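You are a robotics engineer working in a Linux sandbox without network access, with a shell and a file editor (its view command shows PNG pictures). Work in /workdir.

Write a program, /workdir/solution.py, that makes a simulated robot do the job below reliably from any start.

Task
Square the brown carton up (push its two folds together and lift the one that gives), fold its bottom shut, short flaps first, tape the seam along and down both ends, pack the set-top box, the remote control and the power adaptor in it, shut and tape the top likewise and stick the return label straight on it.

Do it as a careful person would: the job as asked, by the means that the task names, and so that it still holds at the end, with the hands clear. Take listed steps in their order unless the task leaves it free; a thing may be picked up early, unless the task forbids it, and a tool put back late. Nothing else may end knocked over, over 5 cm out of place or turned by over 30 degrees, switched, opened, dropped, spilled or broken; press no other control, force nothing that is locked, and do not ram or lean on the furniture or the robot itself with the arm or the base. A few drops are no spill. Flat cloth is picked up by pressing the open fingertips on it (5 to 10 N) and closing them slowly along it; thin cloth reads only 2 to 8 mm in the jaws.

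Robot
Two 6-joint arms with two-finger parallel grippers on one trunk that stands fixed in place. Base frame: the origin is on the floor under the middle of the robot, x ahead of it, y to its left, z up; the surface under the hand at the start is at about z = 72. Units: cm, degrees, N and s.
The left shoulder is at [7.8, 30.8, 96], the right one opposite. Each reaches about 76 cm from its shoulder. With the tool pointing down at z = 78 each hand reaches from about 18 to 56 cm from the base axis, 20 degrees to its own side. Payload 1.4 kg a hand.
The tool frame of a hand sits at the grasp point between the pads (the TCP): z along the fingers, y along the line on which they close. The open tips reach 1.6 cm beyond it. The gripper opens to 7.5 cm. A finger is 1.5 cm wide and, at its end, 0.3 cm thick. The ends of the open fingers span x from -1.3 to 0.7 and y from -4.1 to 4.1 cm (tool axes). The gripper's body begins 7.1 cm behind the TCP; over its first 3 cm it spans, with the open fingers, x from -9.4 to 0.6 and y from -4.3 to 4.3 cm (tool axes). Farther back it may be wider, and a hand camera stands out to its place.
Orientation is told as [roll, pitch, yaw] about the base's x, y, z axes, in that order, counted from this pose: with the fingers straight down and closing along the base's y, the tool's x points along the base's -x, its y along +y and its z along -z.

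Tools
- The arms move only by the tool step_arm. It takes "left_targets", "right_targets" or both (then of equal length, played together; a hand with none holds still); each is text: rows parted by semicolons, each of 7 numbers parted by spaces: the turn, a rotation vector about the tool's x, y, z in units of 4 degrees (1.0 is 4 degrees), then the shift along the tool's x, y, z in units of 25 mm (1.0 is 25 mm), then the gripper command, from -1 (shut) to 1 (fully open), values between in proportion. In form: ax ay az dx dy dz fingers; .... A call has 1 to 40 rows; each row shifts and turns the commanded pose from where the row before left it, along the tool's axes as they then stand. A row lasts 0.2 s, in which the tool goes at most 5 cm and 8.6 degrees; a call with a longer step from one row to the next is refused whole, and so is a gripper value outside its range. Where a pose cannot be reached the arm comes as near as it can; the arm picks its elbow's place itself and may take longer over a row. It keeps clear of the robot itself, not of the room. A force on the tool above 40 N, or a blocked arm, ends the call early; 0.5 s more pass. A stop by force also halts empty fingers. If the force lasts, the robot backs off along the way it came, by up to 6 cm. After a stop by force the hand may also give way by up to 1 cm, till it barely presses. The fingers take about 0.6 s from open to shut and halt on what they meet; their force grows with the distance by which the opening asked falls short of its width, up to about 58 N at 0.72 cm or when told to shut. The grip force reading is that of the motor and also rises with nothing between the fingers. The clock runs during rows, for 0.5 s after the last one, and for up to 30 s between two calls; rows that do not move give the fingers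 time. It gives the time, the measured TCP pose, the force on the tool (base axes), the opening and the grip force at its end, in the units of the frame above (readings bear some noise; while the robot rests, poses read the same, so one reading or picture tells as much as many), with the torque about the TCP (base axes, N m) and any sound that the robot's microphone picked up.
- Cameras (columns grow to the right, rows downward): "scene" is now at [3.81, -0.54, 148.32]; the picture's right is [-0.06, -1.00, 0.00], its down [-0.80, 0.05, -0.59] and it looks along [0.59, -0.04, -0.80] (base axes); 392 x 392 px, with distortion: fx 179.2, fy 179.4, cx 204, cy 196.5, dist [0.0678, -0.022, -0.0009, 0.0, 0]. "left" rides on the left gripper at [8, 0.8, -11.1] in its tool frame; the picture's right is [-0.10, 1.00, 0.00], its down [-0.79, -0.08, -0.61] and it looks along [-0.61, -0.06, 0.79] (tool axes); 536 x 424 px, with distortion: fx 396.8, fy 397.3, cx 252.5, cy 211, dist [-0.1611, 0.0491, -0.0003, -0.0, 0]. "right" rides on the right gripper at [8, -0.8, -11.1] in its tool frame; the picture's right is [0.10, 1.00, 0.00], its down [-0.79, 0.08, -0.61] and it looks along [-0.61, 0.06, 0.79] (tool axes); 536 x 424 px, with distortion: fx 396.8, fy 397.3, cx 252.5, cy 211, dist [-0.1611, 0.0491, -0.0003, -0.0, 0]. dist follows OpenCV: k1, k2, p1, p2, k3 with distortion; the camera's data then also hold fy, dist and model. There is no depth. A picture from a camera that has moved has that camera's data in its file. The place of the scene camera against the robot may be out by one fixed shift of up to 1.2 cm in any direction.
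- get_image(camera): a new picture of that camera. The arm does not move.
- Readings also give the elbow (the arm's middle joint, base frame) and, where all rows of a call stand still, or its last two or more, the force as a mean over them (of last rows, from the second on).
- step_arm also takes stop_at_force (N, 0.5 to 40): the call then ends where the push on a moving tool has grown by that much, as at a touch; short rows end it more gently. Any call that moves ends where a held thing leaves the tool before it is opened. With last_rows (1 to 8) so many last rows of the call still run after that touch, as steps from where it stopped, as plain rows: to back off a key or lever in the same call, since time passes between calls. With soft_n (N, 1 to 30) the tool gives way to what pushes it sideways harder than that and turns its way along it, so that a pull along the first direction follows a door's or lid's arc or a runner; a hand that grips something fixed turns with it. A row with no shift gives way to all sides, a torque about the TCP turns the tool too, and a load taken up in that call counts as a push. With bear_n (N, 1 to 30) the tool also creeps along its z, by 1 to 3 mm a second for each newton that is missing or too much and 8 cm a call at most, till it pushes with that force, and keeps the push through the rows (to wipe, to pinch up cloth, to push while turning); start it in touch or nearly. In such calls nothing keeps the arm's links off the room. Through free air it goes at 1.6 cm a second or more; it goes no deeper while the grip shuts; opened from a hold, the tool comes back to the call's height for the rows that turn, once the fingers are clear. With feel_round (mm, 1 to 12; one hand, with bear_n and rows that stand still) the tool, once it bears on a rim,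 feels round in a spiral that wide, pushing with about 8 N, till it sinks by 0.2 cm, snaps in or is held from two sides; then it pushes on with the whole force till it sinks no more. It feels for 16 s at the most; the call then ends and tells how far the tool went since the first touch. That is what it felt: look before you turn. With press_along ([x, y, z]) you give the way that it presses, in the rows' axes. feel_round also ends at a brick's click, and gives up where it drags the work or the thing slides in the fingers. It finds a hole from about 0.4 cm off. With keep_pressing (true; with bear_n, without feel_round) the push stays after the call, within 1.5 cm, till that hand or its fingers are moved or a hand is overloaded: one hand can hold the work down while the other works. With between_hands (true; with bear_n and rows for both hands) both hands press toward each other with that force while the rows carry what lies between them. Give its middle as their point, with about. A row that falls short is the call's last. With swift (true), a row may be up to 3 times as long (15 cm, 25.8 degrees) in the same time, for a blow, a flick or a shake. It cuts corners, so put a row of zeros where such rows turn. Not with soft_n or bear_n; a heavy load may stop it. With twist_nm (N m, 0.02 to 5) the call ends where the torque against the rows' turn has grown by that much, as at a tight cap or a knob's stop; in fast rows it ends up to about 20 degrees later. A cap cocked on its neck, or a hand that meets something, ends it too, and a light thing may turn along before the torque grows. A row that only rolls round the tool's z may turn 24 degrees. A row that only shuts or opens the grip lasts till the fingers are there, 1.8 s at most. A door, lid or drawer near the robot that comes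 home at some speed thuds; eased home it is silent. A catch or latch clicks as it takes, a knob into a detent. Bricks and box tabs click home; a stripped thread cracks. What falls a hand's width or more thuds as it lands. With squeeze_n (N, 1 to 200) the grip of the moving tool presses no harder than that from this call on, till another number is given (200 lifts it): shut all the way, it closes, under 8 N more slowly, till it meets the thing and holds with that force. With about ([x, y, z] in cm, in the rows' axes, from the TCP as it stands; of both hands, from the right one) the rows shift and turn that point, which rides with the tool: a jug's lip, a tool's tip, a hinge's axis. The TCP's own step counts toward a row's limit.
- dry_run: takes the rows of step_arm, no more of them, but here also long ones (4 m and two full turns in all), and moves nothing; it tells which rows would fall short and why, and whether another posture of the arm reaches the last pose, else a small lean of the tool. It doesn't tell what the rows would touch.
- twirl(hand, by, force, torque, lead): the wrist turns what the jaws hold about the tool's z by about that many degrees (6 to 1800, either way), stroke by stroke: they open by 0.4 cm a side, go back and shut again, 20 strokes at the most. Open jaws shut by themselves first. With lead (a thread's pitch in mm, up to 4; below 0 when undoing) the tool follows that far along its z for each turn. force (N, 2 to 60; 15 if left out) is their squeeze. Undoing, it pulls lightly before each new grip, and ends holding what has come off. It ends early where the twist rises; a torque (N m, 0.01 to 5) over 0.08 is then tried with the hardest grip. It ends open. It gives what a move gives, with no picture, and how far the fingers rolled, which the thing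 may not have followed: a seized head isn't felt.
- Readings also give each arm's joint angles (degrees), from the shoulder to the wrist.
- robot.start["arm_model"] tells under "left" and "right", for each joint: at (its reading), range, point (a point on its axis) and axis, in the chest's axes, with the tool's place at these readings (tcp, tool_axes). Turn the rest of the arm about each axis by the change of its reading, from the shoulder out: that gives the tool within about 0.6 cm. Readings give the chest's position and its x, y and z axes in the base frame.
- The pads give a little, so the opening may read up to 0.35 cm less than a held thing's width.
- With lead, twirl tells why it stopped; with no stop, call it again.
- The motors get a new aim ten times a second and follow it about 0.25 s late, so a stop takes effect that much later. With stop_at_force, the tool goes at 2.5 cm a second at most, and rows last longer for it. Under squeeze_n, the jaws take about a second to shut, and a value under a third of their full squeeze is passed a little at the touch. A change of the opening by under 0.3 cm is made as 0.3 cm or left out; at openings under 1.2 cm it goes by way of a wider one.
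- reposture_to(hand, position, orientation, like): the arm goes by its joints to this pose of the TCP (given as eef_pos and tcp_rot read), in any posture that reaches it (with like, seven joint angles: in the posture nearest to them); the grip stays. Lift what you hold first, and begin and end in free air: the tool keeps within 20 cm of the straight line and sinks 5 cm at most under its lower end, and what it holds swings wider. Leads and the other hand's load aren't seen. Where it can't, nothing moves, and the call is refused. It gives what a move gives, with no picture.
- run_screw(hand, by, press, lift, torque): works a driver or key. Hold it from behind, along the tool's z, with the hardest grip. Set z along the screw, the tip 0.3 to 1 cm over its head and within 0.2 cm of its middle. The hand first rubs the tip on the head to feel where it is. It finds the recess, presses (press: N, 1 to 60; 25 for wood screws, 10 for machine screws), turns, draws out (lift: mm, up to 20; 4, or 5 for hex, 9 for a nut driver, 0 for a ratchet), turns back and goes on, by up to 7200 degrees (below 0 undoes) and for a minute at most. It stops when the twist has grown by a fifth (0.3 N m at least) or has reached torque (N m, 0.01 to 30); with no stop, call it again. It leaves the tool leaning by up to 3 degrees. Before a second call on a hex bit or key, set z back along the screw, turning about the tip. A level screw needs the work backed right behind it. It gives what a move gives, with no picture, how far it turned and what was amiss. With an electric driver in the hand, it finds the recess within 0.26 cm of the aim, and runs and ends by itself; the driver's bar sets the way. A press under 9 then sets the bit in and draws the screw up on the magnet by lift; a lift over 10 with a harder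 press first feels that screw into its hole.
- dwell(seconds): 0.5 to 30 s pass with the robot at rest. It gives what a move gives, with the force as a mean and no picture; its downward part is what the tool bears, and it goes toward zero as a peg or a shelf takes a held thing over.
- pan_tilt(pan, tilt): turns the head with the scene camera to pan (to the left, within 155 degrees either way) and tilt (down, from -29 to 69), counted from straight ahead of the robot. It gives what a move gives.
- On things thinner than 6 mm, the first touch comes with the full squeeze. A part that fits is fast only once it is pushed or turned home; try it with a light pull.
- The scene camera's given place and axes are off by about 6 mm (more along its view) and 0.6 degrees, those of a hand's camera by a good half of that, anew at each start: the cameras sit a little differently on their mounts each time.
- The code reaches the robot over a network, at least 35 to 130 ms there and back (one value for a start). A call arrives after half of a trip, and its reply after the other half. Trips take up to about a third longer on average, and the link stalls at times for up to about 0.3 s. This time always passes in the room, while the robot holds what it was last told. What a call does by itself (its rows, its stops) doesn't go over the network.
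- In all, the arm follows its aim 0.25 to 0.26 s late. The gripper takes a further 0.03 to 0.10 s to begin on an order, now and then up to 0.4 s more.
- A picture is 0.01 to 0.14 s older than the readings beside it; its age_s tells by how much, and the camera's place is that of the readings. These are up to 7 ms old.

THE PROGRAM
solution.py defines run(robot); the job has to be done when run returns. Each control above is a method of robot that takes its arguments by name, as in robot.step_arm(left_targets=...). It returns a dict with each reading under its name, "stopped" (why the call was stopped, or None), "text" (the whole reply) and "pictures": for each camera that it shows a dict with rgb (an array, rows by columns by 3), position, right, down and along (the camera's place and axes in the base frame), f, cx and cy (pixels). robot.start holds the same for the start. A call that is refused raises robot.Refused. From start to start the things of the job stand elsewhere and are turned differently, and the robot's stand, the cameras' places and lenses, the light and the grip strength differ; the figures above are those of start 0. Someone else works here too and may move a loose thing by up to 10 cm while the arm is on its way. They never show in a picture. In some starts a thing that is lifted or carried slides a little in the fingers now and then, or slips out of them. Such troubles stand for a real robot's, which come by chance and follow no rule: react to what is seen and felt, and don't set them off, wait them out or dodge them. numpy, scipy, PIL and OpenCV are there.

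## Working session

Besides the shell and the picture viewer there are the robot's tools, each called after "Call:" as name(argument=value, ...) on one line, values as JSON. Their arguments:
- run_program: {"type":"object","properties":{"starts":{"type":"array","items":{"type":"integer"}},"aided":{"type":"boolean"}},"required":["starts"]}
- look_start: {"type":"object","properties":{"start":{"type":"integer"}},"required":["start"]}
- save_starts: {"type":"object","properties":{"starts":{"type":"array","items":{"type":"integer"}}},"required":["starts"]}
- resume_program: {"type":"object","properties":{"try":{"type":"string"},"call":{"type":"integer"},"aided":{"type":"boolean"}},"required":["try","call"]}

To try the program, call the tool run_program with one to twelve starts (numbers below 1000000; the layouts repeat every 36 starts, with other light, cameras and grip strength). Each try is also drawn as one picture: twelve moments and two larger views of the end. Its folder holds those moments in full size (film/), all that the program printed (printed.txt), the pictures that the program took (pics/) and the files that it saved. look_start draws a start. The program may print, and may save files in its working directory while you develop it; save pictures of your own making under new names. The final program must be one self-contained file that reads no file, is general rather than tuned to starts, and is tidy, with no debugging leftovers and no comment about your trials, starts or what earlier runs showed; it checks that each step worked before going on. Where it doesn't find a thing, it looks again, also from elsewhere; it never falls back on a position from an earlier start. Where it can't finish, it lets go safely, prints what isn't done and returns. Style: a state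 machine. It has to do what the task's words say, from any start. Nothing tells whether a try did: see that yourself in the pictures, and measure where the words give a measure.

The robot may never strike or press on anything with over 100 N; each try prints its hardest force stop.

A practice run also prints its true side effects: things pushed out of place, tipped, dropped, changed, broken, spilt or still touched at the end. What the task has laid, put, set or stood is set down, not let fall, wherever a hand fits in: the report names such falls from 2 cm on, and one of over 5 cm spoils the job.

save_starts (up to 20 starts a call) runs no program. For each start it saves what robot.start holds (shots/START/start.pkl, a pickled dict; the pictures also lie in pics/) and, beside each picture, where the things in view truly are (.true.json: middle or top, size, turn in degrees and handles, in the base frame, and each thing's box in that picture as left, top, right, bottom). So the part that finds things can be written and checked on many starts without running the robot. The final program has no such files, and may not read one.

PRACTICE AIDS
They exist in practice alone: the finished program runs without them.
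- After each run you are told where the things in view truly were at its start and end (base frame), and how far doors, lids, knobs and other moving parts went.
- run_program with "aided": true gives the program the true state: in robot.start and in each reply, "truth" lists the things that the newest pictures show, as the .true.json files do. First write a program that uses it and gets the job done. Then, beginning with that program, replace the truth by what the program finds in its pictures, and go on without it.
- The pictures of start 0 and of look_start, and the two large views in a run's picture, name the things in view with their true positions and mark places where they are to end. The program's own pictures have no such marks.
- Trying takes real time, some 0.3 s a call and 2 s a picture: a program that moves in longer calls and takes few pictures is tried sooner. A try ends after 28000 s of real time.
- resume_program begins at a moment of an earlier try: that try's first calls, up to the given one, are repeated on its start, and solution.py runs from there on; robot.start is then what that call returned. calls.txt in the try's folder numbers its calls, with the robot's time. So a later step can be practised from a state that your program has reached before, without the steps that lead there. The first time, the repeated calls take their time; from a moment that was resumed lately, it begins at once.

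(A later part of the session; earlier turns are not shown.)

```bash
cd /workdir; mkdir -p src; cat > src/core.py <<'E'
import math
import numpy as np
import cv2
from scipy.spatial.transform import Rotation as Rot

X, Y, Z = np.eye(3)
DOWN = np.diag([-1.0, 1.0, -1.0])
SIDE = {"left": 1.0, "right": -1.0}
LIMITS = np.array([[-148, 173], [-88, 118], [2, 175], [-88, 88], [2, 178], [-118, 118]], float)


def vec(*a):
    return np.array(a, float)


def unit(v):
    v = np.asarray(v, float)
    return v / (np.linalg.norm(v) + 1e-12)


def norm(v):
    return float(np.linalg.norm(v))


def turn(axis, deg):
    return Rot.from_rotvec(unit(axis) * math.radians(deg)).as_matrix()


def rotvec(R):
    return np.degrees(Rot.from_matrix(R).as_rotvec())


def from_rotvec(v):
    return Rot.from_rotvec(np.radians(v)).as_matrix()


def from_rpy(rpy):
    return Rot.from_euler("xyz", rpy, degrees=True).as_matrix() @ DOWN


def to_rpy(R):
    return Rot.from_matrix(R @ DOWN).as_euler("xyz", degrees=True)


def axes(z, x):
    """Tool frame with the fingers along z and the camera side towards x."""
    z = unit(z)
    x = unit(np.asarray(x, float) - np.dot(x, z) * z)
    return np.column_stack([x, np.cross(z, x), z])


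def wrap(a, period=360.0):
    return (a + period / 2) % period - period / 2


MIRROR = np.diag([1.0, -1.0, 1.0])
TOOL_ZERO = np.array([[1.0, 0, 0], [0, 0, 1], [0, -1, 0]])
FOREARM = math.hypot(6.0, 24.5)
FOREARM_BEND = math.degrees(math.atan2(6.0, 24.5))


def solve_arm(hand, p, R):
    """Joint angles of a pose and their least margin to a limit in degrees (below 0: out of reach)."""
    if hand == "left":
        p, R = MIRROR @ p, MIRROR @ R @ MIRROR
    w = p - 16.63 * R[:, 2] - 4.4 * R[:, 0] - vec(6, -30, 96)
    q1 = math.atan2(w[1], w[0])
    c, s = math.cos(q1), math.sin(q1)
    M = np.array([[c, s, 0], [-s, c, 0], [0, 0, 1]]) @ R @ TOOL_ZERO.T
    q6 = math.acos(max(-1.0, min(1.0, M[1, 1])))
    pitch = math.atan2(M[0, 1], M[2, 1])
    q7 = math.atan2(M[1, 0], -M[1, 2])
    r = math.hypot(w[0], w[1]) - 2.0 - 7.4 * math.sin(pitch)
    h = w[2] - 7.4 * math.cos(pitch)
    d = math.hypot(r, h)
    cosine = (d * d - 26.4 ** 2 - FOREARM ** 2) / (2 * 26.4 * FOREARM)
    bend = math.acos(max(-1.0, min(1.0, cosine)))
    q2 = math.atan2(r, h) - math.atan2(FOREARM * math.sin(bend), 26.4 + FOREARM * math.cos(bend))
    q4 = math.degrees(bend) + FOREARM_BEND
    q2 = math.degrees(q2)
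    q = vec(math.degrees(q1), q2, q4, wrap(math.degrees(pitch) - q2 - q4), math.degrees(q6), math.degrees(q7))
    margin = min(np.min(q - LIMITS[:, 0]), np.min(LIMITS[:, 1] - q), 6.0 * (26.4 + FOREARM - d))
    return q, float(margin)
E
cat > t_ik.py <<'E'
exec(open('src/core.py').read())
import pickle
for s in range(3):
  d=pickle.load(open(f'shots/{s}/start.pkl','rb'))
  for h in SIDE:
    print(np.round(solve_arm(h,vec(*d[h+'_eef_pos']),from_rpy(d[h+'_tcp_rot']))[0],1),d[h+'_joint angles'])
E
python3 t_ik.py
```

```text
[-22.6   6.   97.7  75.8  90.8 -22.4] [-22.7, 6.0, 0.0, 97.7, 75.8, 90.7, -22.5]
[17.1 15.1 97.2 67.1 89.5 17. ] [17.1, 15.2, 0.0, 97.2, 67.0, 89.6, 17.0]
[25.5  6.5 90.  83.3 90.4 25.3] [25.5, 6.5, 0.0, 89.9, 83.3, 90.4, 25.4]
[29.8 13.3 87.8 78.4 89.6 29.6] [29.8, 13.3, 0.0, 87.9, 78.4, 89.5, 29.7]
[-29.2   5.2  92.5  82.   90.5 -29.1] [-29.2, 5.2, 0.0, 92.5, 82.0, 90.6, -29.1]
[24.1  4.1 92.  83.6 89.6 24. ] [24.0, 4.1, 0.0, 92.0, 83.6, 89.6, 24.0]
```

```bash
cd /workdir; cat > src/dev.py <<'E'
np.set_printoptions(precision=2, suppress=True, linewidth=200)
CAM_AT = {"left": vec(8, 0.8, -11.1), "right": vec(8, -0.8, -11.1)}
CAM_AX = {"left": np.array([[-0.0977, 0.9952, 0.0], [-0.7887, -0.0774, -0.61], [-0.607, -0.0596, 0.7925]]).T,
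          "right": np.array([[0.0977, 0.9952, 0.0], [-0.7887, 0.0774, -0.61], [-0.607, 0.0596, 0.7925]]).T}
class Dev:
    def __init__(s, robot):
        s.r = robot; s.last = robot.start
        s.cmd = {h: s.pose(h) for h in SIDE}
        s.g = {h: min(1, robot.start[h + '_opening'] / 3.75 - 1) for h in SIDE}
    def pose(s, h):
        return vec(*s.last[h + '_eef_pos']), from_rpy(s.last[h + '_tcp_rot'])
    def rows(s, h, path):
        p, R = s.cmd[h]; out = []
        for p2, R2, g in path:
            out.append(np.r_[rotvec(R.T @ R2) / 4, R.T @ (p2 - p) / 2.5, g]); p, R = p2, R2
        s.cmd[h] = (p, R); s.g[h] = path[-1][2]
        return '; '.join(' '.join('%.5f' % v for v in r) for r in out)
    def play(s, paths, **kw):
        n = len(next(iter(paths.values())))
        for i in range(0, n, 40):
            s.last = s.r.step_arm(**{h + '_targets': s.rows(h, pa[i:i + 40]) for h, pa in paths.items()}, **kw)
            if s.last['stopped']:
                print('STOP', s.last['stopped']); break
        return s.last
    def go(s, v=3.0, w=7.0, hold=0, quiet=False, **kw):
        T = {h: kw.pop(h) for h in SIDE if h in kw}; n = 1
        for h in T:
            p, R, g = (list(T[h]) + [None] * 2)[:3]
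            p0, R0 = s.cmd[h]
            T[h] = (p0 if p is None else np.asarray(p, float), R0 if R is None else R, s.g[h] if g is None else g)
            n = max(n, math.ceil(norm(T[h][0] - p0) / v), math.ceil(norm(rotvec(R0.T @ T[h][1])) / w))
        P = {}
        for h, (p, R, g) in T.items():
            p0, R0 = s.cmd[h]; rv = rotvec(R0.T @ R)
            P[h] = [(p0 + (p - p0) * min(1, k / n), R0 @ from_rotvec(rv * min(1, k / n)), g) for k in range(1, n + 1 + hold)]
        s.play(P, **kw)
        if not quiet:
            for h in T: s.show(h)
    def show(s, h):
        p, R = s.pose(h); pc, Rc = s.cmd[h]
        print('t%.1f' % s.last['t'], h, 'cmd', pc, 'err', p - pc, 'rot', rotvec(R @ Rc.T), 'F', s.last[h + '_force'], 'open', s.last[h + '_opening'], 'ff', s.last[h + '_finger_force'], 'mg %.0f' % solve_arm(h, pc, Rc)[1])
    def look(s, h, at, target):
        al = unit(np.asarray(target, float) - at); best = None
        for roll in range(-90, 91, 10):
            rt = unit(np.cross(Z, al)) if abs(al[2]) < 0.999 else Y
            C = turn(al, roll) @ np.column_stack([rt, np.cross(al, rt), al])
            R = C @ CAM_AX[h].T; p = at - R @ CAM_AT[h]
            m = min(solve_arm(h, p, R)[1], 15) - abs(roll) * 0.05
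            if best is None or m > best[0]: best = (m, p, R)
        return best[1], best[2]
    def pic(s, cam, name=None):
        r = s.r.get_image(camera=cam); s.lastpic = r
        if name: cv2.imwrite(name + '.png', r['pictures'][cam]['rgb'][..., ::-1])
        return r['pictures'][cam]
E
cat > mk.sh <<'E'
#!/bin/bash
cat src/core.py src/dev.py "$@" > solution.py
E
chmod +x mk.sh; mkdir -p ex; cat > ex/e1.py <<'E'
def run(robot):
    d = Dev(robot)
    d.go(left=(vec(30, 40, 105), DOWN), right=(vec(30, -45, 105), DOWN))
    print(d.last['text']); print(d.last.keys(), d.last.get('pictures', {}).keys())
    for i in range(3): d.go(left=(None,), right=(None,))
    d.pic('scene')
    print(d.lastpic['text']); print(d.lastpic.get('truth'))
    d.go(right=d.look('right', vec(50, -18, 108), vec(88, -18, 88)))
    d.pic('right')
    d.go(right=d.look('right', vec(58, -12, 104), vec(88, -12, 90)))
    d.pic('right')
    d.go(right=d.look('right', vec(58, -26, 104), vec(88, -26, 90)))
    d.pic('right')
    d.go(right=d.look('right', vec(40, -46, 110), vec(50, -46, 74)), left=d.look('left', vec(45, 14, 102), vec(62, 13, 79)))
    d.pic('right'); d.pic('left')
    d.go(right=d.look('right', vec(40, -30, 97), vec(55, -46, 74)), left=d.look('left', vec(45, 30, 95), vec(62, 13, 79)))
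    d.pic('right'); d.pic('left')
    print(robot.dry_run(left_targets='0 0 0 20 0 0 1; 0 0 0 0 0 5 1')['text'])
E
./mk.sh ex/e1.py
```

```text
(no output)
```

Call:
run_program(starts=[4], aided=true)

```text
start 4: the program ran to its end; ended at 14 s after 18 calls; force stops 0; side effects: none; picture: runs/004_start4/film.png
truly, at the start (base frame, cm): brown carton middle [49.0, -8.7, 72.2], turned -90.0 degrees; set-top box middle [35.7, 9.8, 73.4], turned -129.0 degrees; brown carton inside top [44.8, -8.7, 79.8], turned -90.0 degrees; remote control middle [52.6, 22.4, 73.0], turned 11.0 degrees; power adaptor middle [46.5, 7.4, 73.5], turned -59.0 degrees; return label middle [63.8, 12.8, 79.5], turned -90.0 degrees; brown carton front bottom flap middle [40.4, -8.7, 72.2], turned to 0.0 degrees (shut 90.0, open 0.0); brown carton left bottom flap middle [40.8, -5.2, 72.8], turned to 0.0 degrees (shut 90.0, open 0.0); brown carton back bottom flap middle [40.4, -23.7, 73.1], turned to 0.0 degrees (shut 90.0, open 0.0); brown carton left wall middle [49.0, -5.2, 72.8], turned to 2.0 degrees (shut 90.0, open 0.0); brown carton back wall middle [49.0, -23.7, 73.1], turned to 178.0 degrees (shut 90.0, open 0.0); brown carton front top flap middle [57.6, -8.7, 72.2], turned to 0.0 degrees (shut 90.0, open 0.0); brown carton left top flap middle [57.2, -5.2, 72.8], turned to 0.0 degrees (shut 90.0, open 0.0); brown carton back top flap middle [57.6, -23.7, 73.1], turned to 0.0 degrees (shut 90.0, open 0.0); blue tape gun middle [53.4, -46.8, 74.9], turned 10.0 degrees; label feeder middle [67.1, 12.8, 75.7], turned -90.0 degrees
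truly, at the end (base frame, cm): brown carton middle [49.0, -8.7, 72.2], turned -90.0 degrees; set-top box middle [35.7, 9.8, 73.4], turned -129.0 degrees; brown carton inside top [44.8, -8.7, 79.8], turned -90.0 degrees; remote control middle [52.6, 22.4, 73.0], turned 11.0 degrees; power adaptor middle [46.5, 7.4, 73.5], turned -59.0 degrees; return label middle [63.8, 12.8, 79.5], turned -90.0 degrees; carton leaflet middle [86.9, -19.2, 85.3], turned -90.0 degrees; brown carton back top flap middle [57.6, -23.7, 73.1], turned to 0.0 degrees (shut 90.0, open 0.0); brown carton front top flap middle [57.6, -8.7, 72.2], turned to 0.0 degrees (shut 90.0, open 0.0); brown carton left top flap middle [57.2, -5.2, 72.8], turned to 0.0 degrees (shut 90.0, open 0.0); brown carton back wall middle [49.0, -23.7, 73.1], turned to 178.0 degrees (shut 90.0, open 0.0); brown carton left wall middle [49.0, -5.2, 72.8], turned to 2.0 degrees (shut 90.0, open 0.0); label feeder middle [67.1, 12.8, 75.7], turned -90.0 degrees; blue tape gun middle [53.4, -46.8, 74.9], turned 10.0 degrees; brown carton back bottom flap middle [40.4, -23.7, 73.1], turned to 0.0 degrees (shut 90.0, open 0.0); brown carton front bottom flap middle [40.4, -8.7, 72.2], turned to 0.0 degrees (shut 90.0, open 0.0)
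truly, parts that move: brown carton front bottom flap turns from 90 (shut) to 0 (open) degrees: 0 at the start, 0 to 0 on the way, 0 at the end; brown carton left bottom flap turns from 90 (shut) to 0 (open) degrees: 0 at the start, 0 to 0 on the way, 0 at the end; brown carton back bottom flap turns from 90 (shut) to 0 (open) degrees: 0 at the start, 0 to 0 on the way, 0 at the end; brown carton left wall turns from 90 (shut) to 0 (open) degrees: 2 at the start, 2 to 2 on the way, 2 at the end; brown carton back wall turns from 90 (shut) to 0 (open) degrees: 178 at the start, 178 to 178 on the way, 178 at the end; brown carton front top flap turns from 90 (shut) to 0 (open) degrees: 0 at the start, 0 to 0 on the way, 0 at the end; brown carton left top flap turns from 90 (shut) to 0 (open) degrees: 0 at the start, 0 to 0 on the way, 0 at the end; brown carton back top flap turns from 90 (shut) to 0 (open) degrees: 0 at the start, 0 to 0 on the way, 0 at the end
tape gun', 'centre': [53.4, -46.8, 74.9], 'size': [30.7, 12.5, 5.8], 'yaw': 10.0, 'tilt': 0, 'foot_top_z': [72.0, 77.8], 'handles': [[44.5, -50.1, 74.9]]}, {'name': 'brown carton front bottom flap', 'centre': [40.4, -8.7, 72.2], 'handles': [[37.4, -5.1, 72.2]], 'moves': 'turns', 'axis': [0.0, 1.0, 0.0], 'pivot': [44.2, -8.7, 72.2], 'now': 0.0, 'shut_open': [90.0, 0.0]}, {'name': 'brown carton back top flap', 'centre': [57.6, -23.7, 73.1], 'handles': [[60.6, -23.7, 73.1]], 'moves': 'turns', 'axis': [0.0, 1.0, 0.0], 'pivot': [53.8, -23.7, 73.1], 'now': 0.0, 'shut_open': [90.0, 0.0]}, {'name': 'brown carton left bottom flap', 'centre': [40.8, -5.2, 72.8], 'handles': [[37.8, -7.6, 72.9]], 'moves': 'turns', 'axis': [0.0, -1.0, 0.03], 'pivot': [44.6, -5.2, 72.8], 'now': 0.0, 'shut_open': [90.0, 0.0]}, {'name': 'brown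 carton left wall', 'centre': [49.0, -5.2, 72.8], 'moves': 'turns', 'axis': [-1.0, 0.0, 0.0], 'pivot': [49.0, -12.7, 72.9], 'now': 2.0, 'shut_open': [90.0, 0.0]}, {'name': 'brown carton front top flap', 'centre': [57.6, -8.7, 72.2], 'handles': [[60.6, -8.7, 72.2]], 'moves': 'turns', 'axis': [0.0, -1.0, 0.0], 'pivot': [53.8, -8.7, 72.2], 'now': 0.0, 'shut_open': [90.0, 0.0]}, {'name': 'brown carton left top flap', 'centre': [57.2, -5.2, 72.8], 'handles': [[60.2, -5.2, 72.8]], 'moves': 'turns', 'axis': [0.0, 1.0, -0.03], 'pivot': [53.4, -5.2, 72.8], 'now': 0.0, 'shut_open': [90.0, 0.0]}]
t7.9 right cmd [ 62.04 -17.65 101.45] err [ 2.59 12.89 -4.07] rot [ 0.3  -0.02  0.34] F [-12.4, -2.9, -2.0] open 7.5 ff 0.1 mg 22
t9.2 right cmd [ 70.39 -11.6   98.16] err [ 0.31 10.87 -1.49] rot [-5.31 -1.9   2.53] F [-9.8, -2.7, 1.0] open 7.5 ff 0.0 mg 15
t10.8 right cmd [ 70.42 -25.6   98.22] err [ 0.89 11.55 -3.94] rot [-6.18  2.83  3.19] F [13.7, 0.2, 0.2] open 7.5 ff 0.0 mg 22
t12.1 left cmd [52.92 13.22 90.84] err [-20.76  12.68  10.88] rot [ 26.53  -2.77 -37.12] F [-4.2, 0.9, -2.8] open 7.5 ff 0.1 mg 25
t12.1 right cmd [ 43.52 -46.37  96.76] err [24.98 29.93  0.19] rot [  89.35  -14.1  -106.14] F [-9.1, 0.2, -0.8] open 7.5 ff 0.0 mg 25
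t14.2 left cmd [52.9  22.08 87.08] err [-18.14   6.62  14.69] rot [13.22 10.99 11.19] F [1.0, 0.1, -0.3] open 7.5 ff 0.0 mg 36
t14.2 right cmd [ 46.28 -36.68  86.81] err [27.02 18.11  9.13] rot [ 67.16 -27.98 -34.54] F [6.2, -0.7, 0.8] open 7.5 ff 0.1 mg 31
left hand would fall short: row 1, 2 (row 1: joint 4, 6 at its end (1 is at the shoulder); short by 13.9 cm and 0.0 degrees; no clear posture reaches the last pose from here)
```

```bash
cd /workdir/runs/004_start4; ls . pics film; cut -c1-400 printed.txt | head -70; cat calls.txt | cut -c1-200
```

```text
.:
calls.txt
film
film.png
pics
printed.txt
solution.py

film:
00_0s.png
01_0s.png
02_4s.png
03_4s.png
04_4s.png
05_4s.png
06_11s.png
07_11s.png
08_11s.png
09_11s.png
10_14s.png
11_14s.png

pics:
000_left.json
000_left.png
000_right.json
000_right.png
000_scene.json
000_scene.png
005_scene.json
005_scene.png
007_right.json
007_right.png
009_right.json
009_right.png
012_right.json
012_right.png
014_right.json
014_right.png
015_left.json
015_left.png
017_right.json
017_right.png
018_left.json
018_left.png
t2.0 left cmd [ 30.  40. 105.] err [  0.1  -11.22  -1.67] rot [ 0.  -0.5  0.2] F [2.8, -0.6, 1.7] open 7.5 ff 0.1 mg -4
t2.0 right cmd [ 30. -45. 105.] err [ 3.06 13.23 -5.17] rot [0.3 0.3 0.2] F [3.3, 1.2, 0.7] open 7.5 ff 0.0 mg -5
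t: 2.0
left_eef_pos: [30.1, 28.78, 103.33]
left_tcp_rot: [0.0, -0.5, 0.2]
left_force: [2.8, -0.6, 1.7]
left_ft_torque: [0.04, -0.03, 0.07]
left_opening: 7.5
left_finger_force: 0.1
left_joint angles: [2.4, 3.5, 0.0, 88.7, 87.3, 90.0, 2.6]
left_elbow: [9.61, 29.81, 122.39]
left hand out of reach, approached as far as the arm can: row 7 (row 7: joint 4 at its end (1 is at the shoulder); short by 1.1 cm and 0.0 degrees)
right_eef_pos: [33.06, -31.77, 99.83]
right_tcp_rot: [0.3, 0.3, 0.2]
right_force: [3.3, 1.2, 0.7]
right_ft_torque: [-0.01, -0.01, -0.04]
right_opening: 7.5
right_finger_force: 0.0
right_joint angles: [-3.3, 9.8, 0.0, 89.9, 80.7, 89.7, -3.5]
right_elbow: [12.52, -30.41, 121.99]
left joints allow a turn about the tool's z of: [100.0, -100.0]
right joints allow a turn about the tool's z of: [130.0, -120.0]
chest position: [-0.01, 0.01, 95.98]
chest axes: [[1.0, 0.0, 0.0], [0.0, 1.0, 0.0], [0.0, 0.0, 1.0]]
head pan, tilt: [-1.7, 59.2]
dict_keys(['stopped', 'text', 't', 'left_eef_pos', 'left_tcp_rot', 'left_force', 'left_ft_torque', 'left_opening', 'left_finger_force', 'left_joint angles', 'left_elbow', 'left hand out of reach, approached as far as the arm can', 'right_eef_pos', 'right_tcp_rot', 'right_force', 'right_ft_torque', 'right_opening', 'right_finger_force', 'right_joint angles', 'right_elbow', "left joints allow a turn
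t2.7 left cmd [ 30.  40. 105.] err [  0.1  -11.22  -1.67] rot [ 0.  -0.5  0.2] F [2.8, -0.6, 0.4] open 7.5 ff 0.0 mg -4
t2.7 right cmd [ 30. -45. 105.] err [ 3.05 13.2  -5.17] rot [0.3 0.3 0.1] F [1.3, 0.6, -0.6] open 7.5 ff 0.0 mg -5
t3.5 left cmd [ 30.  40. 105.] err [  0.1  -11.22  -1.67] rot [ 0.  -0.5  0.2] F [2.3, -1.4, 1.8] open 7.5 ff 0.0 mg -4
t3.5 right cmd [ 30. -45. 105.] err [ 3.05 13.19 -5.17] rot [0.3 0.3 0.1] F [2.3, 0.8, -0.2] open 7.5 ff 0.1 mg -5
t4.3 left cmd [ 30.  40. 105.] err [  0.09 -11.21  -1.67] rot [ 0.  -0.5  0.2] F [3.5, -1.0, 0.9] open 7.5 ff 0.0 mg -4
t4.3 right cmd [ 30. -45. 105.] err [ 3.05 13.19 -5.16] rot [0.3 0.3 0.1] F [1.1, 0.8, -0.8] open 7.5 ff 0.0 mg -5
taken
[{'name': 'brown carton', 'centre': [49.0, -8.7, 72.2], 'size': [22.0, 9.6, 0.4], 'yaw': -90.0, 'tilt': 0, 'foot_top_z': [72.0, 72.3]}, {'name': 'set-top box', 'centre': [35.7, 9.8, 73.4], 'size': [11.0, 5.6, 2.8], 'yaw': -129.0, 'tilt': 0, 'foot_top_z': [72.0, 74.8]}, {'name': 'brown carton inside', 'top': [44.8, -8.7, 79.8], 'size': [20.8, 13.8], 'yaw': -90.0}, {'name': 'remote control', 'centre
t7.9 right cmd [ 62.04 -17.65 101.45] err [ 2.59 12.89 -4.07] rot [ 0.3  -0.02  0.34] F [-12.4, -2.9, -2.0] open 7.5 ff 0.1 mg 22
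t9.2 right cmd [ 70.39 -11.6   98.16] err [ 0.31 10.87 -1.49] rot [-5.31 -1.9   2.53] F [-9.8, -2.7, 1.0] open 7.5 ff 0.0 mg 15
t10.8 right cmd [ 70.42 -25.6   98.22] err [ 0.89 11.55 -3.94] rot [-6.18  2.83  3.19] F [13.7, 0.2, 0.2] open 7.5 ff 0.0 mg 22
t12.1 left cmd [52.92 13.22 90.84] err [-20.76  12.68  10.88] rot [ 26.53  -2.77 -37.12] F [-4.2, 0.9, -2.8] open 7.5 ff 0.1 mg 25
t12.1 right cmd [ 43.52 -46.37  96.76] err [24.98 29.93  0.19] rot [  89.35  -14.1  -106.14] F [-9.1, 0.2, -0.8] open 7.5 ff 0.0 mg 25
t14.2 left cmd [52.9  22.08 87.08] err [-18.14   6.62  14.69] rot [13.22 10.99 11.19] F [1.0, 0.1, -0.3] open 7.5 ff 0.0 mg 36
t14.2 right cmd [ 46.28 -36.68  86.81] err [27.02 18.11  9.13] rot [ 67.16 -27.98 -34.54] F [6.2, -0.7, 0.8] open 7.5 ff 0.1 mg 31
left hand would fall short: row 1, 2 (row 1: joint 4, 6 at its end (1 is at the shoulder); short by 13.9 cm and 0.0 degrees; no clear posture reaches the last pose from here)
1 2.0 s step_arm
2 2.7 s step_arm
3 3.5 s step_arm
4 4.3 s step_arm
5 4.3 s get_image
6 7.9 s step_arm
7 8.0 s get_image
8 9.2 s step_arm
9 9.2 s get_image
10 10.8 s step_arm
11 10.9 s get_image
12 12.1 s step_arm
13 12.2 s get_image
14 12.2 s get_image
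15 14.2 s step_arm
16 14.3 s get_image
17 14.3 s get_image
18 14.4 s dry_run
```

```bash
cd /workdir; cat > mont.py <<'E'
import sys,cv2,numpy as np
# usage: mont.py out cols scale files... ; hand pictures are turned by 180
out,cols,sc=sys.argv[1],int(sys.argv[2]),float(sys.argv[3]);ims=[]
for f in sys.argv[4:]:
    im=cv2.imread(f)
    if ('left' in f.split('/')[-1] or 'right' in f.split('/')[-1]): im=im[::-1,::-1].copy()
    im=cv2.resize(im,None,fx=sc,fy=sc,interpolation=cv2.INTER_CUBIC if sc>1 else cv2.INTER_AREA)
    cv2.putText(im,f.split('/')[-1][:-4],(4,14),0,0.5,(0,255,255),1);ims.append(im)
H=max(i.shape[0] for i in ims);W=max(i.shape[1] for i in ims)
ims=[cv2.copyMakeBorder(i,0,H-i.shape[0],0,W-i.shape[1],0) for i in ims]
while len(ims)%cols: ims.append(ims[0]*0)
cv2.imwrite(out,np.vstack([np.hstack(ims[i:i+cols]) for i in range(0,len(ims),cols)]))
E
python3 mont.py v/a.png 2 1.4 runs/004_start4/pics/{007,009,012,014}_right.png
```

```text
(no output)
```

View /workdir/v/a.png

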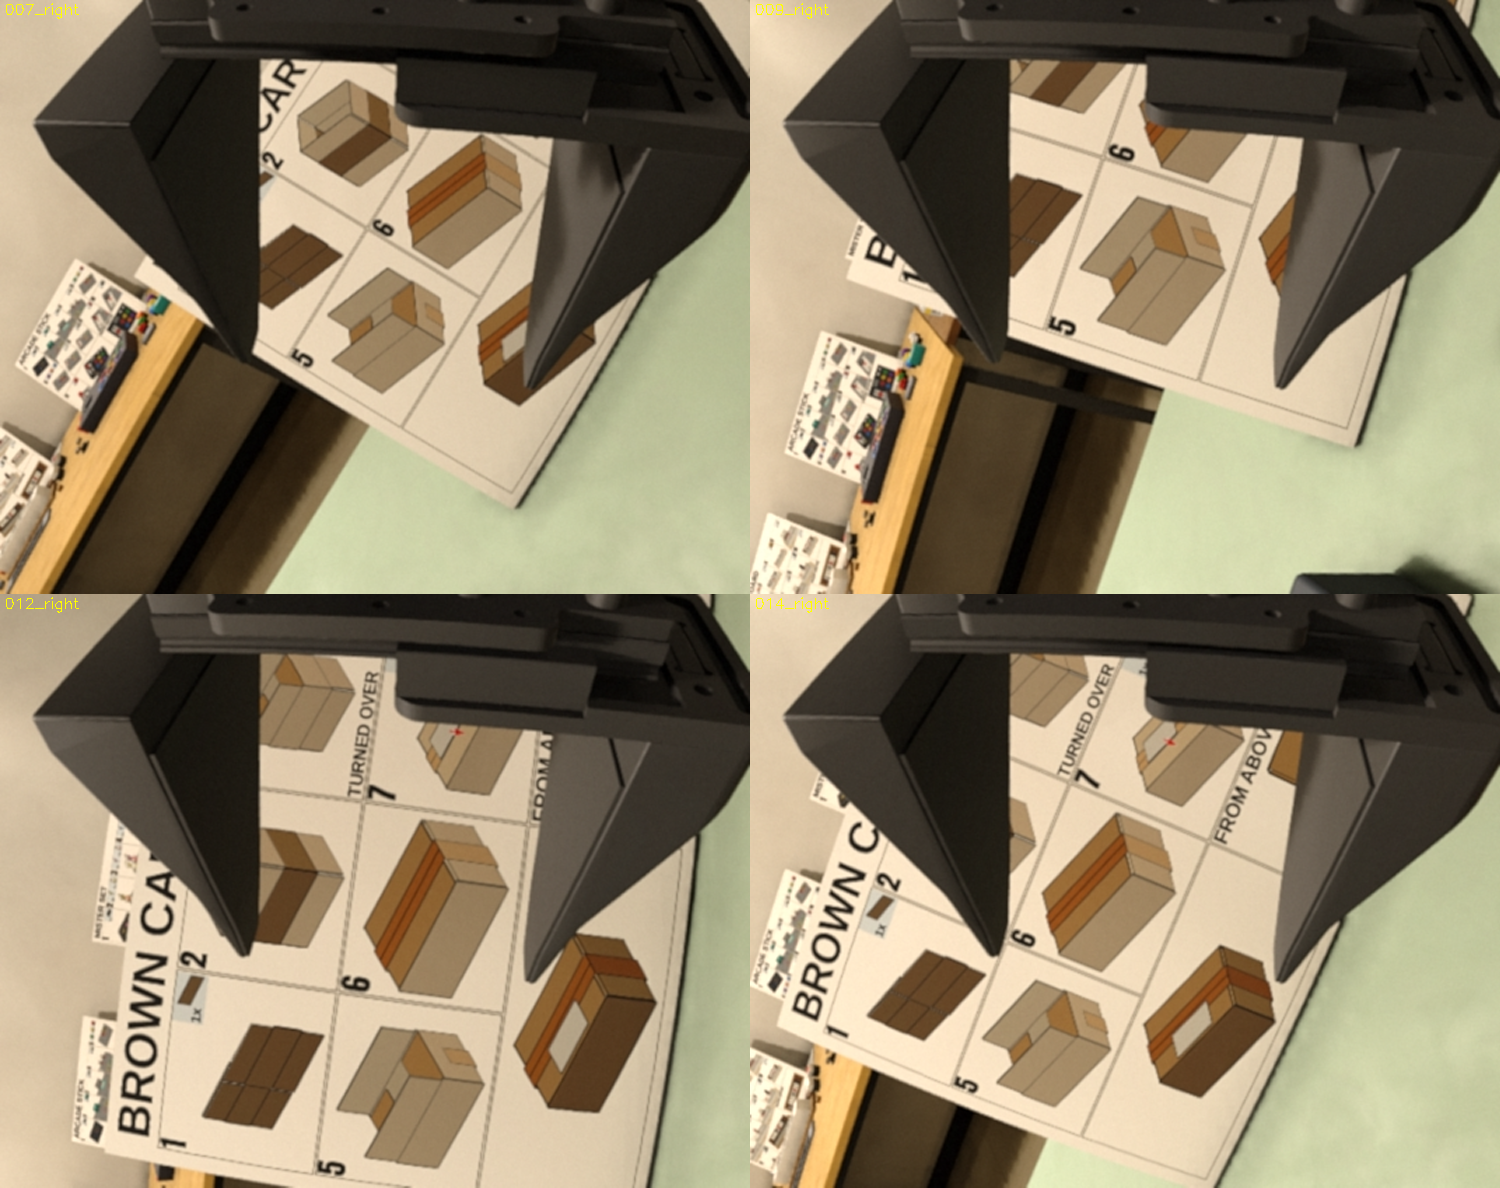

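View /workdir/runs/004_start4/film.png

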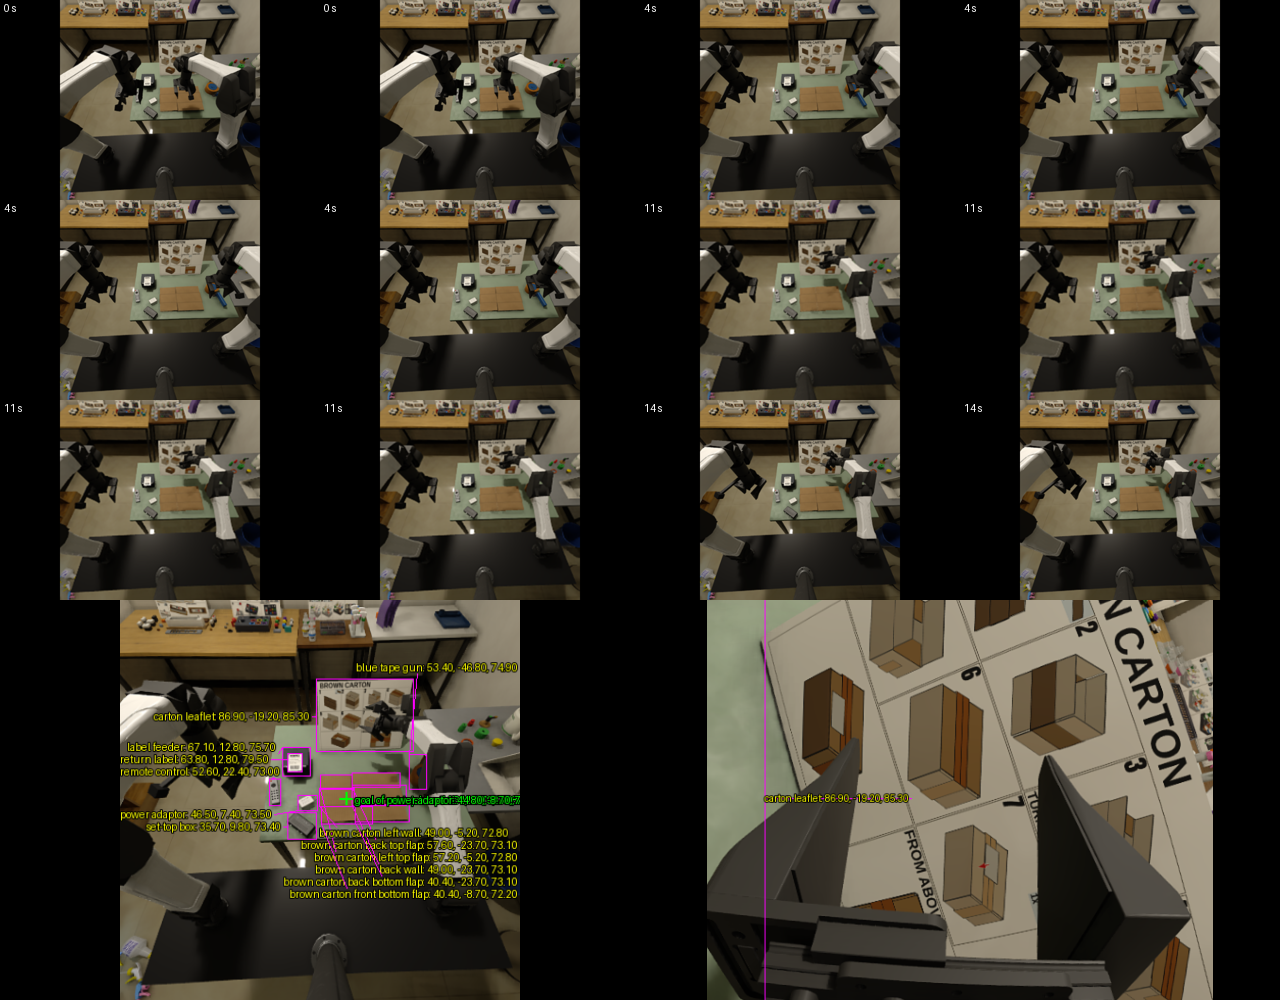

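```bash
cd /workdir; python3 - <<'E'
s=open('src/dev.py').read()
s=s.replace("""            if s.last['stopped']:
                print('STOP', s.last['stopped']); break
""","""            short = [l for l in s.last['text'].split('\\n') if 'out of reach' in l or 'short' in l]
            if s.last['stopped'] or short:
                print('STOP', s.last['stopped'], short)
                for h in paths: s.cmd[h] = s.pose(h)
                break
""")
s=s.replace("def look(s, h, at, target):","def look(s, h, at, target, cost=0.3):").replace("abs(roll) * 0.05","abs(roll) * cost")
s=s.replace("        return best[1], best[2]","        if solve_arm(h, best[1], best[2])[1] < 1: print('look unreachable', at)\n        return best[1], best[2]")
open('src/dev.py','w').write(s)
E
cat > ex/e1.py <<'E'
def run(robot):
    d = Dev(robot)
    d.go(left=(vec(30, 35, 97), DOWN), right=(vec(30, -35, 97), DOWN))
    d.go(right=d.look('right', vec(42, -20, 110), vec(87, -19, 99)))
    d.pic('right')
    d.go(right=d.look('right', vec(52, -24, 108), vec(87, -24, 101)))
    d.pic('right')
    d.go(right=d.look('right', vec(40, -46, 106), vec(58, -46, 74)), left=d.look('left', vec(45, 14, 102), vec(70, 13, 79)))
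    d.pic('right'); d.pic('left')
    d.go(right=d.look('right', vec(52, -44, 100), vec(63, -44, 74)), left=d.look('left', vec(48, 28, 94), vec(66, 11, 81)))
    d.pic('right'); d.pic('left')
    d.go(right=d.look('right', vec(46, -32, 95), vec(63, -46, 78)), left=d.look('left', vec(42, 15, 86), vec(66, 13, 83)))
    d.pic('right'); d.pic('left')
    d.go(right=d.look('right', vec(46, -60, 95), vec(63, -42, 78)))
    d.pic('right')
E
./mk.sh ex/e1.py
```

```text
(no output)
```

Call:
run_program(starts=[4])

```text
start 4: the program ran to its end; ended at 16 s after 16 calls; force stops 0; side effects: none; picture: runs/005_start4/film.png
truly, at the start (base frame, cm): brown carton middle [49.0, -8.7, 72.2], turned -90.0 degrees; set-top box middle [35.7, 9.8, 73.4], turned -129.0 degrees; brown carton inside top [44.8, -8.7, 79.8], turned -90.0 degrees; remote control middle [52.6, 22.4, 73.0], turned 11.0 degrees; power adaptor middle [46.5, 7.4, 73.5], turned -59.0 degrees; return label middle [63.8, 12.8, 79.5], turned -90.0 degrees; brown carton front bottom flap middle [40.4, -8.7, 72.2], turned to 0.0 degrees (shut 90.0, open 0.0); brown carton left bottom flap middle [40.8, -5.2, 72.8], turned to 0.0 degrees (shut 90.0, open 0.0); brown carton back bottom flap middle [40.4, -23.7, 73.1], turned to 0.0 degrees (shut 90.0, open 0.0); brown carton left wall middle [49.0, -5.2, 72.8], turned to 2.0 degrees (shut 90.0, open 0.0); brown carton back wall middle [49.0, -23.7, 73.1], turned to 178.0 degrees (shut 90.0, open 0.0); brown carton front top flap middle [57.6, -8.7, 72.2], turned to 0.0 degrees (shut 90.0, open 0.0); brown carton left top flap middle [57.2, -5.2, 72.8], turned to 0.0 degrees (shut 90.0, open 0.0); brown carton back top flap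 middle [57.6, -23.7, 73.1], turned to 0.0 degrees (shut 90.0, open 0.0); blue tape gun middle [53.4, -46.8, 74.9], turned 10.0 degrees; label feeder middle [67.1, 12.8, 75.7], turned -90.0 degrees
truly, at the end (base frame, cm): set-top box middle [35.7, 9.8, 73.4], turned -129.0 degrees; brown carton inside top [44.8, -8.7, 79.8], turned -90.0 degrees; remote control middle [52.6, 22.4, 73.0], turned 11.0 degrees; power adaptor middle [46.5, 7.4, 73.5], turned -59.0 degrees; return label middle [63.8, 12.8, 79.5], turned -90.0 degrees; blue tape gun middle [53.4, -46.8, 74.9], turned 10.0 degrees; label feeder middle [67.1, 12.8, 75.7], turned -90.0 degrees; brown carton left top flap middle [57.2, -5.2, 72.8], turned to 0.0 degrees (shut 90.0, open 0.0); brown carton left wall middle [49.0, -5.2, 72.8], turned to 2.0 degrees (shut 90.0, open 0.0); brown carton front top flap middle [57.6, -8.7, 72.2], turned to 0.0 degrees (shut 90.0, open 0.0); brown carton left bottom flap middle [40.8, -5.2, 72.8], turned to 0.0 degrees (shut 90.0, open 0.0); brown carton right top flap middle [57.2, -27.2, 72.4], turned to -0.0 degrees (shut 90.0, open 0.0); brown carton right wall middle [49.0, -27.2, 72.4], turned to 2.0 degrees (shut 90.0, open 0.0); brown carton front bottom flap middle [40.4, -8.7, 72.2], turned to 0.0 degrees (shut 90.0, open 0.0); brown carton right bottom flap middle [40.8, -27.2, 72.4], turned to -0.0 degrees (shut 90.0, open 0.0); brown carton back top flap middle [57.6, -23.7, 73.1], turned to 0.0 degrees (shut 90.0, open 0.0)
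truly, parts that move: brown carton front bottom flap turns from 90 (shut) to 0 (open) degrees: 0 at the start, 0 to 0 on the way, 0 at the end; brown carton left bottom flap turns from 90 (shut) to 0 (open) degrees: 0 at the start, 0 to 0 on the way, 0 at the end; brown carton back bottom flap turns from 90 (shut) to 0 (open) degrees: 0 at the start, 0 to 0 on the way, 0 at the end; brown carton left wall turns from 90 (shut) to 0 (open) degrees: 2 at the start, 2 to 2 on the way, 2 at the end; brown carton back wall turns from 90 (shut) to 0 (open) degrees: 178 at the start, 178 to 178 on the way, 178 at the end; brown carton front top flap turns from 90 (shut) to 0 (open) degrees: 0 at the start, 0 to 0 on the way, 0 at the end; brown carton left top flap turns from 90 (shut) to 0 (open) degrees: 0 at the start, 0 to 0 on the way, 0 at the end; brown carton back top flap turns from 90 (shut) to 0 (open) degrees: 0 at the start, 0 to 0 on the way, 0 at the end
t2.2 left cmd [30. 35. 97.] err [ 0.   -0.1   0.43] rot [ 0.3 -0.8  0.2] F [-0.1, -0.6, 2.2] open 7.5 ff 0.1 mg 15
t2.2 right cmd [ 30. -35.  97.] err [ 0.44  0.18 -0.15] rot [ 0.1 -0.4  0.1] F [3.6, 0.6, 1.5] open 7.5 ff 0.0 mg 15
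t4.9 right cmd [ 55.21 -19.69 106.36] err [-0.36 -0.27  0.1 ] rot [0.21 0.34 0.34] F [-9.2, -4.0, -6.7] open 7.5 ff 0.1 mg 18
t7.3 right cmd [ 65.39 -23.68 105.07] err [-0.34  0.14  0.28] rot [-0.71  0.05  0.27] F [-13.0, 1.9, -4.9] open 7.5 ff 0.0 mg 13
STOP None ["right hand out of reach, approached as far as the arm can: row 3 (row 3: the arm can't take that pose from this posture; short by 1.6 cm and 5.0 degrees)"]
t8.5 left cmd [34.5  30.9  96.18] err [0. 0. 0.] rot [0. 0. 0.] F [-6.0, 0.1, -1.9] open 7.5 ff 0.0 mg 16
t8.5 right cmd [ 62.78 -26.57 104.33] err [0. 0. 0.] rot [0. 0. 0.] F [-5.4, 1.9, -2.4] open 7.5 ff 0.1 mg 1
STOP None ["right hand out of reach, approached as far as the arm can: row 1 (row 1: the arm can't take that pose from this posture; short by 1.2 cm and 6.0 degrees)"]
t9.6 left cmd [35.87 30.2  95.66] err [0. 0. 0.] rot [0. 0. 0.] F [0.8, 0.9, 1.1] open 7.5 ff 0.0 mg 18
t9.6 right cmd [ 62.28 -26.62 103.87] err [0. 0. 0.] rot [0. 0. 0.] F [-6.4, 1.3, -1.5] open 7.5 ff 0.0 mg 1
t12.3 left cmd [55.5  13.86 83.91] err [-0.21  0.01  0.31] rot [-0.27  0.33 -0.94] F [-7.6, 2.3, 1.3] open 7.5 ff 0.0 mg 73
t12.3 right cmd [ 54.19 -38.73  86.31] err [ 0.17 -0.31  0.34] rot [-0.21 -0.39  0.3 ] F [5.4, 0.3, 2.3] open 7.5 ff 0.0 mg 25
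t15.8 right cmd [ 53.64 -51.99  86.92] err [-0.15 -0.43  0.05] rot [-0.96  0.27 -0.33] F [-6.4, 3.7, -1.3] open 7.5 ff 0.1 mg 15
```

```bash
cd /workdir; ls runs/005_start4/pics/*.png | xargs -n1 basename | tr '\n' ' '; python3 mont.py v/a.png 2 1.4 runs/005_start4/pics/{003_right,013_right,016_right,014_left}.png
```

```text
000_left.png 000_right.png 000_scene.png 003_right.png 006_right.png 008_right.png 009_left.png 011_right.png 012_left.png 015_right.png 016_left.png 018_right.png [ WARN:0@0.015] global loadsave.cpp:275 findDecoder imread_('runs/005_start4/pics/013_right.png'): can't open/read file: check file path/integrity
Traceback (most recent call last):
  File "/workdir/mont.py", line 6, in <module>
    if ('left' in f.split('/')[-1] or 'right' in f.split('/')[-1]): im=im[::-1,::-1].copy()
                                                                       ~~^^^^^^^^^^^
TypeError: 'NoneType' object is not subscriptable
```

View /workdir/v/a.png

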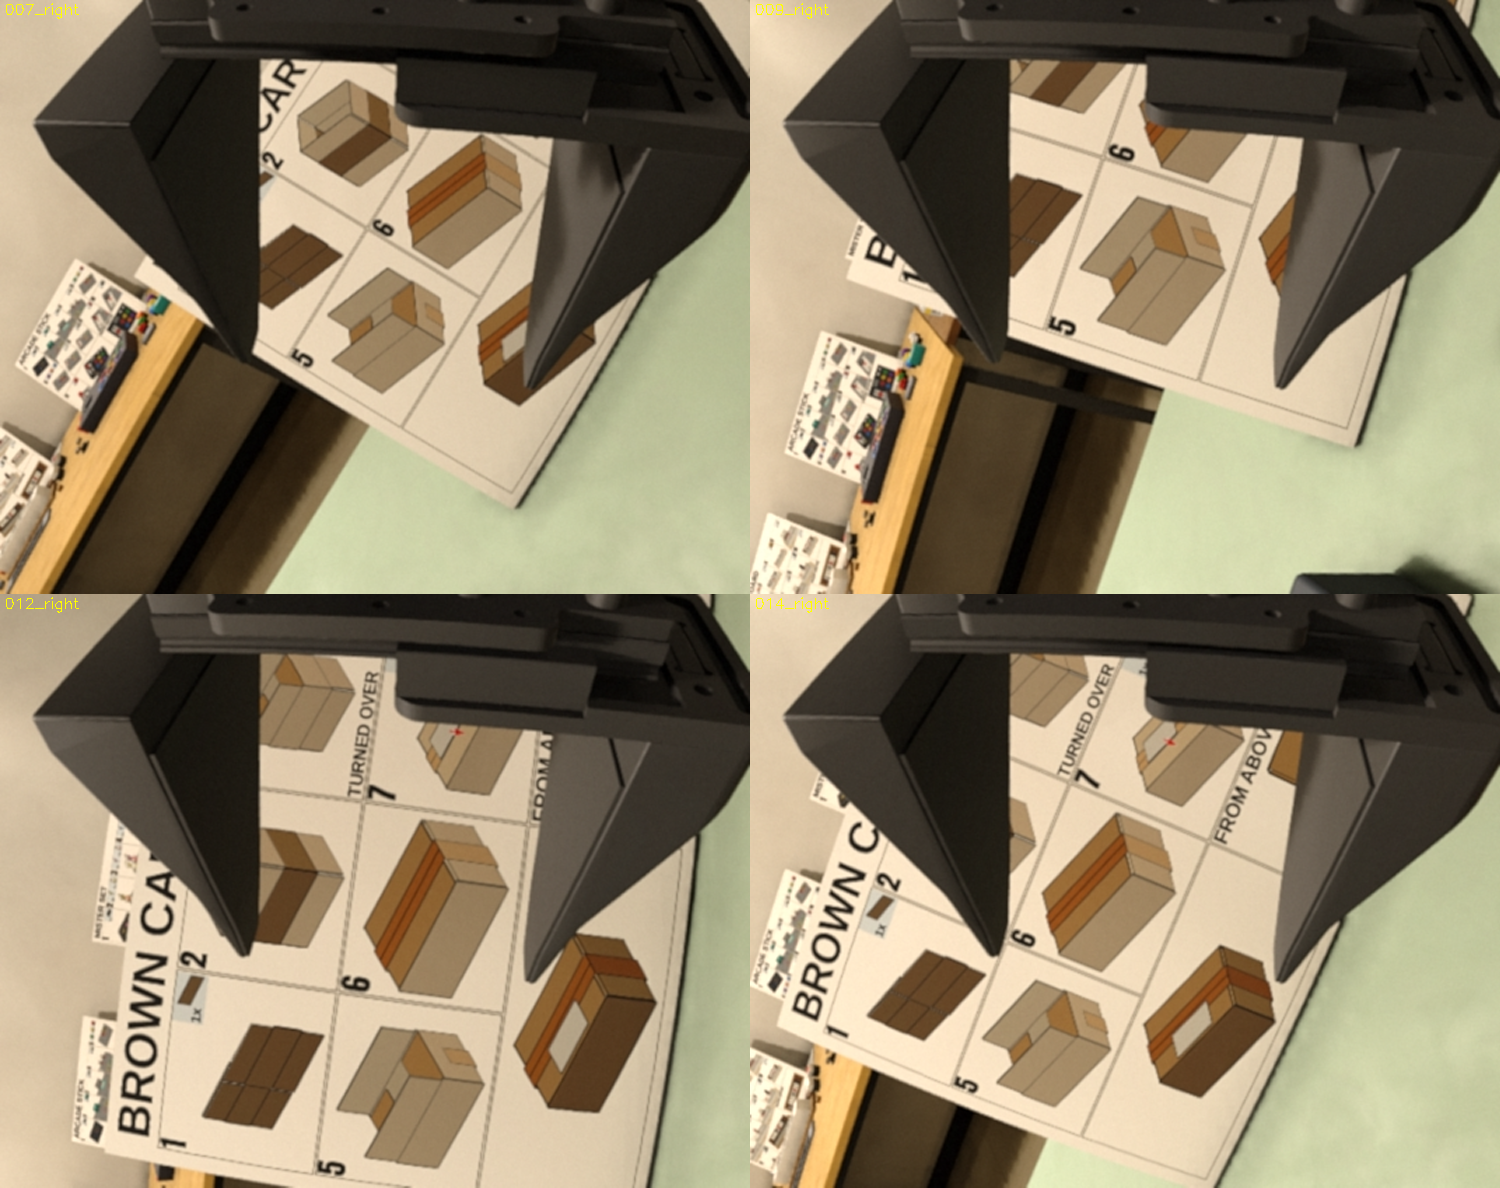

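```bash
cd /workdir; python3 mont.py v/a.png 2 1.4 runs/005_start4/pics/{003_right,015_right,018_right,016_left}.png
```

```text
(no output)
```

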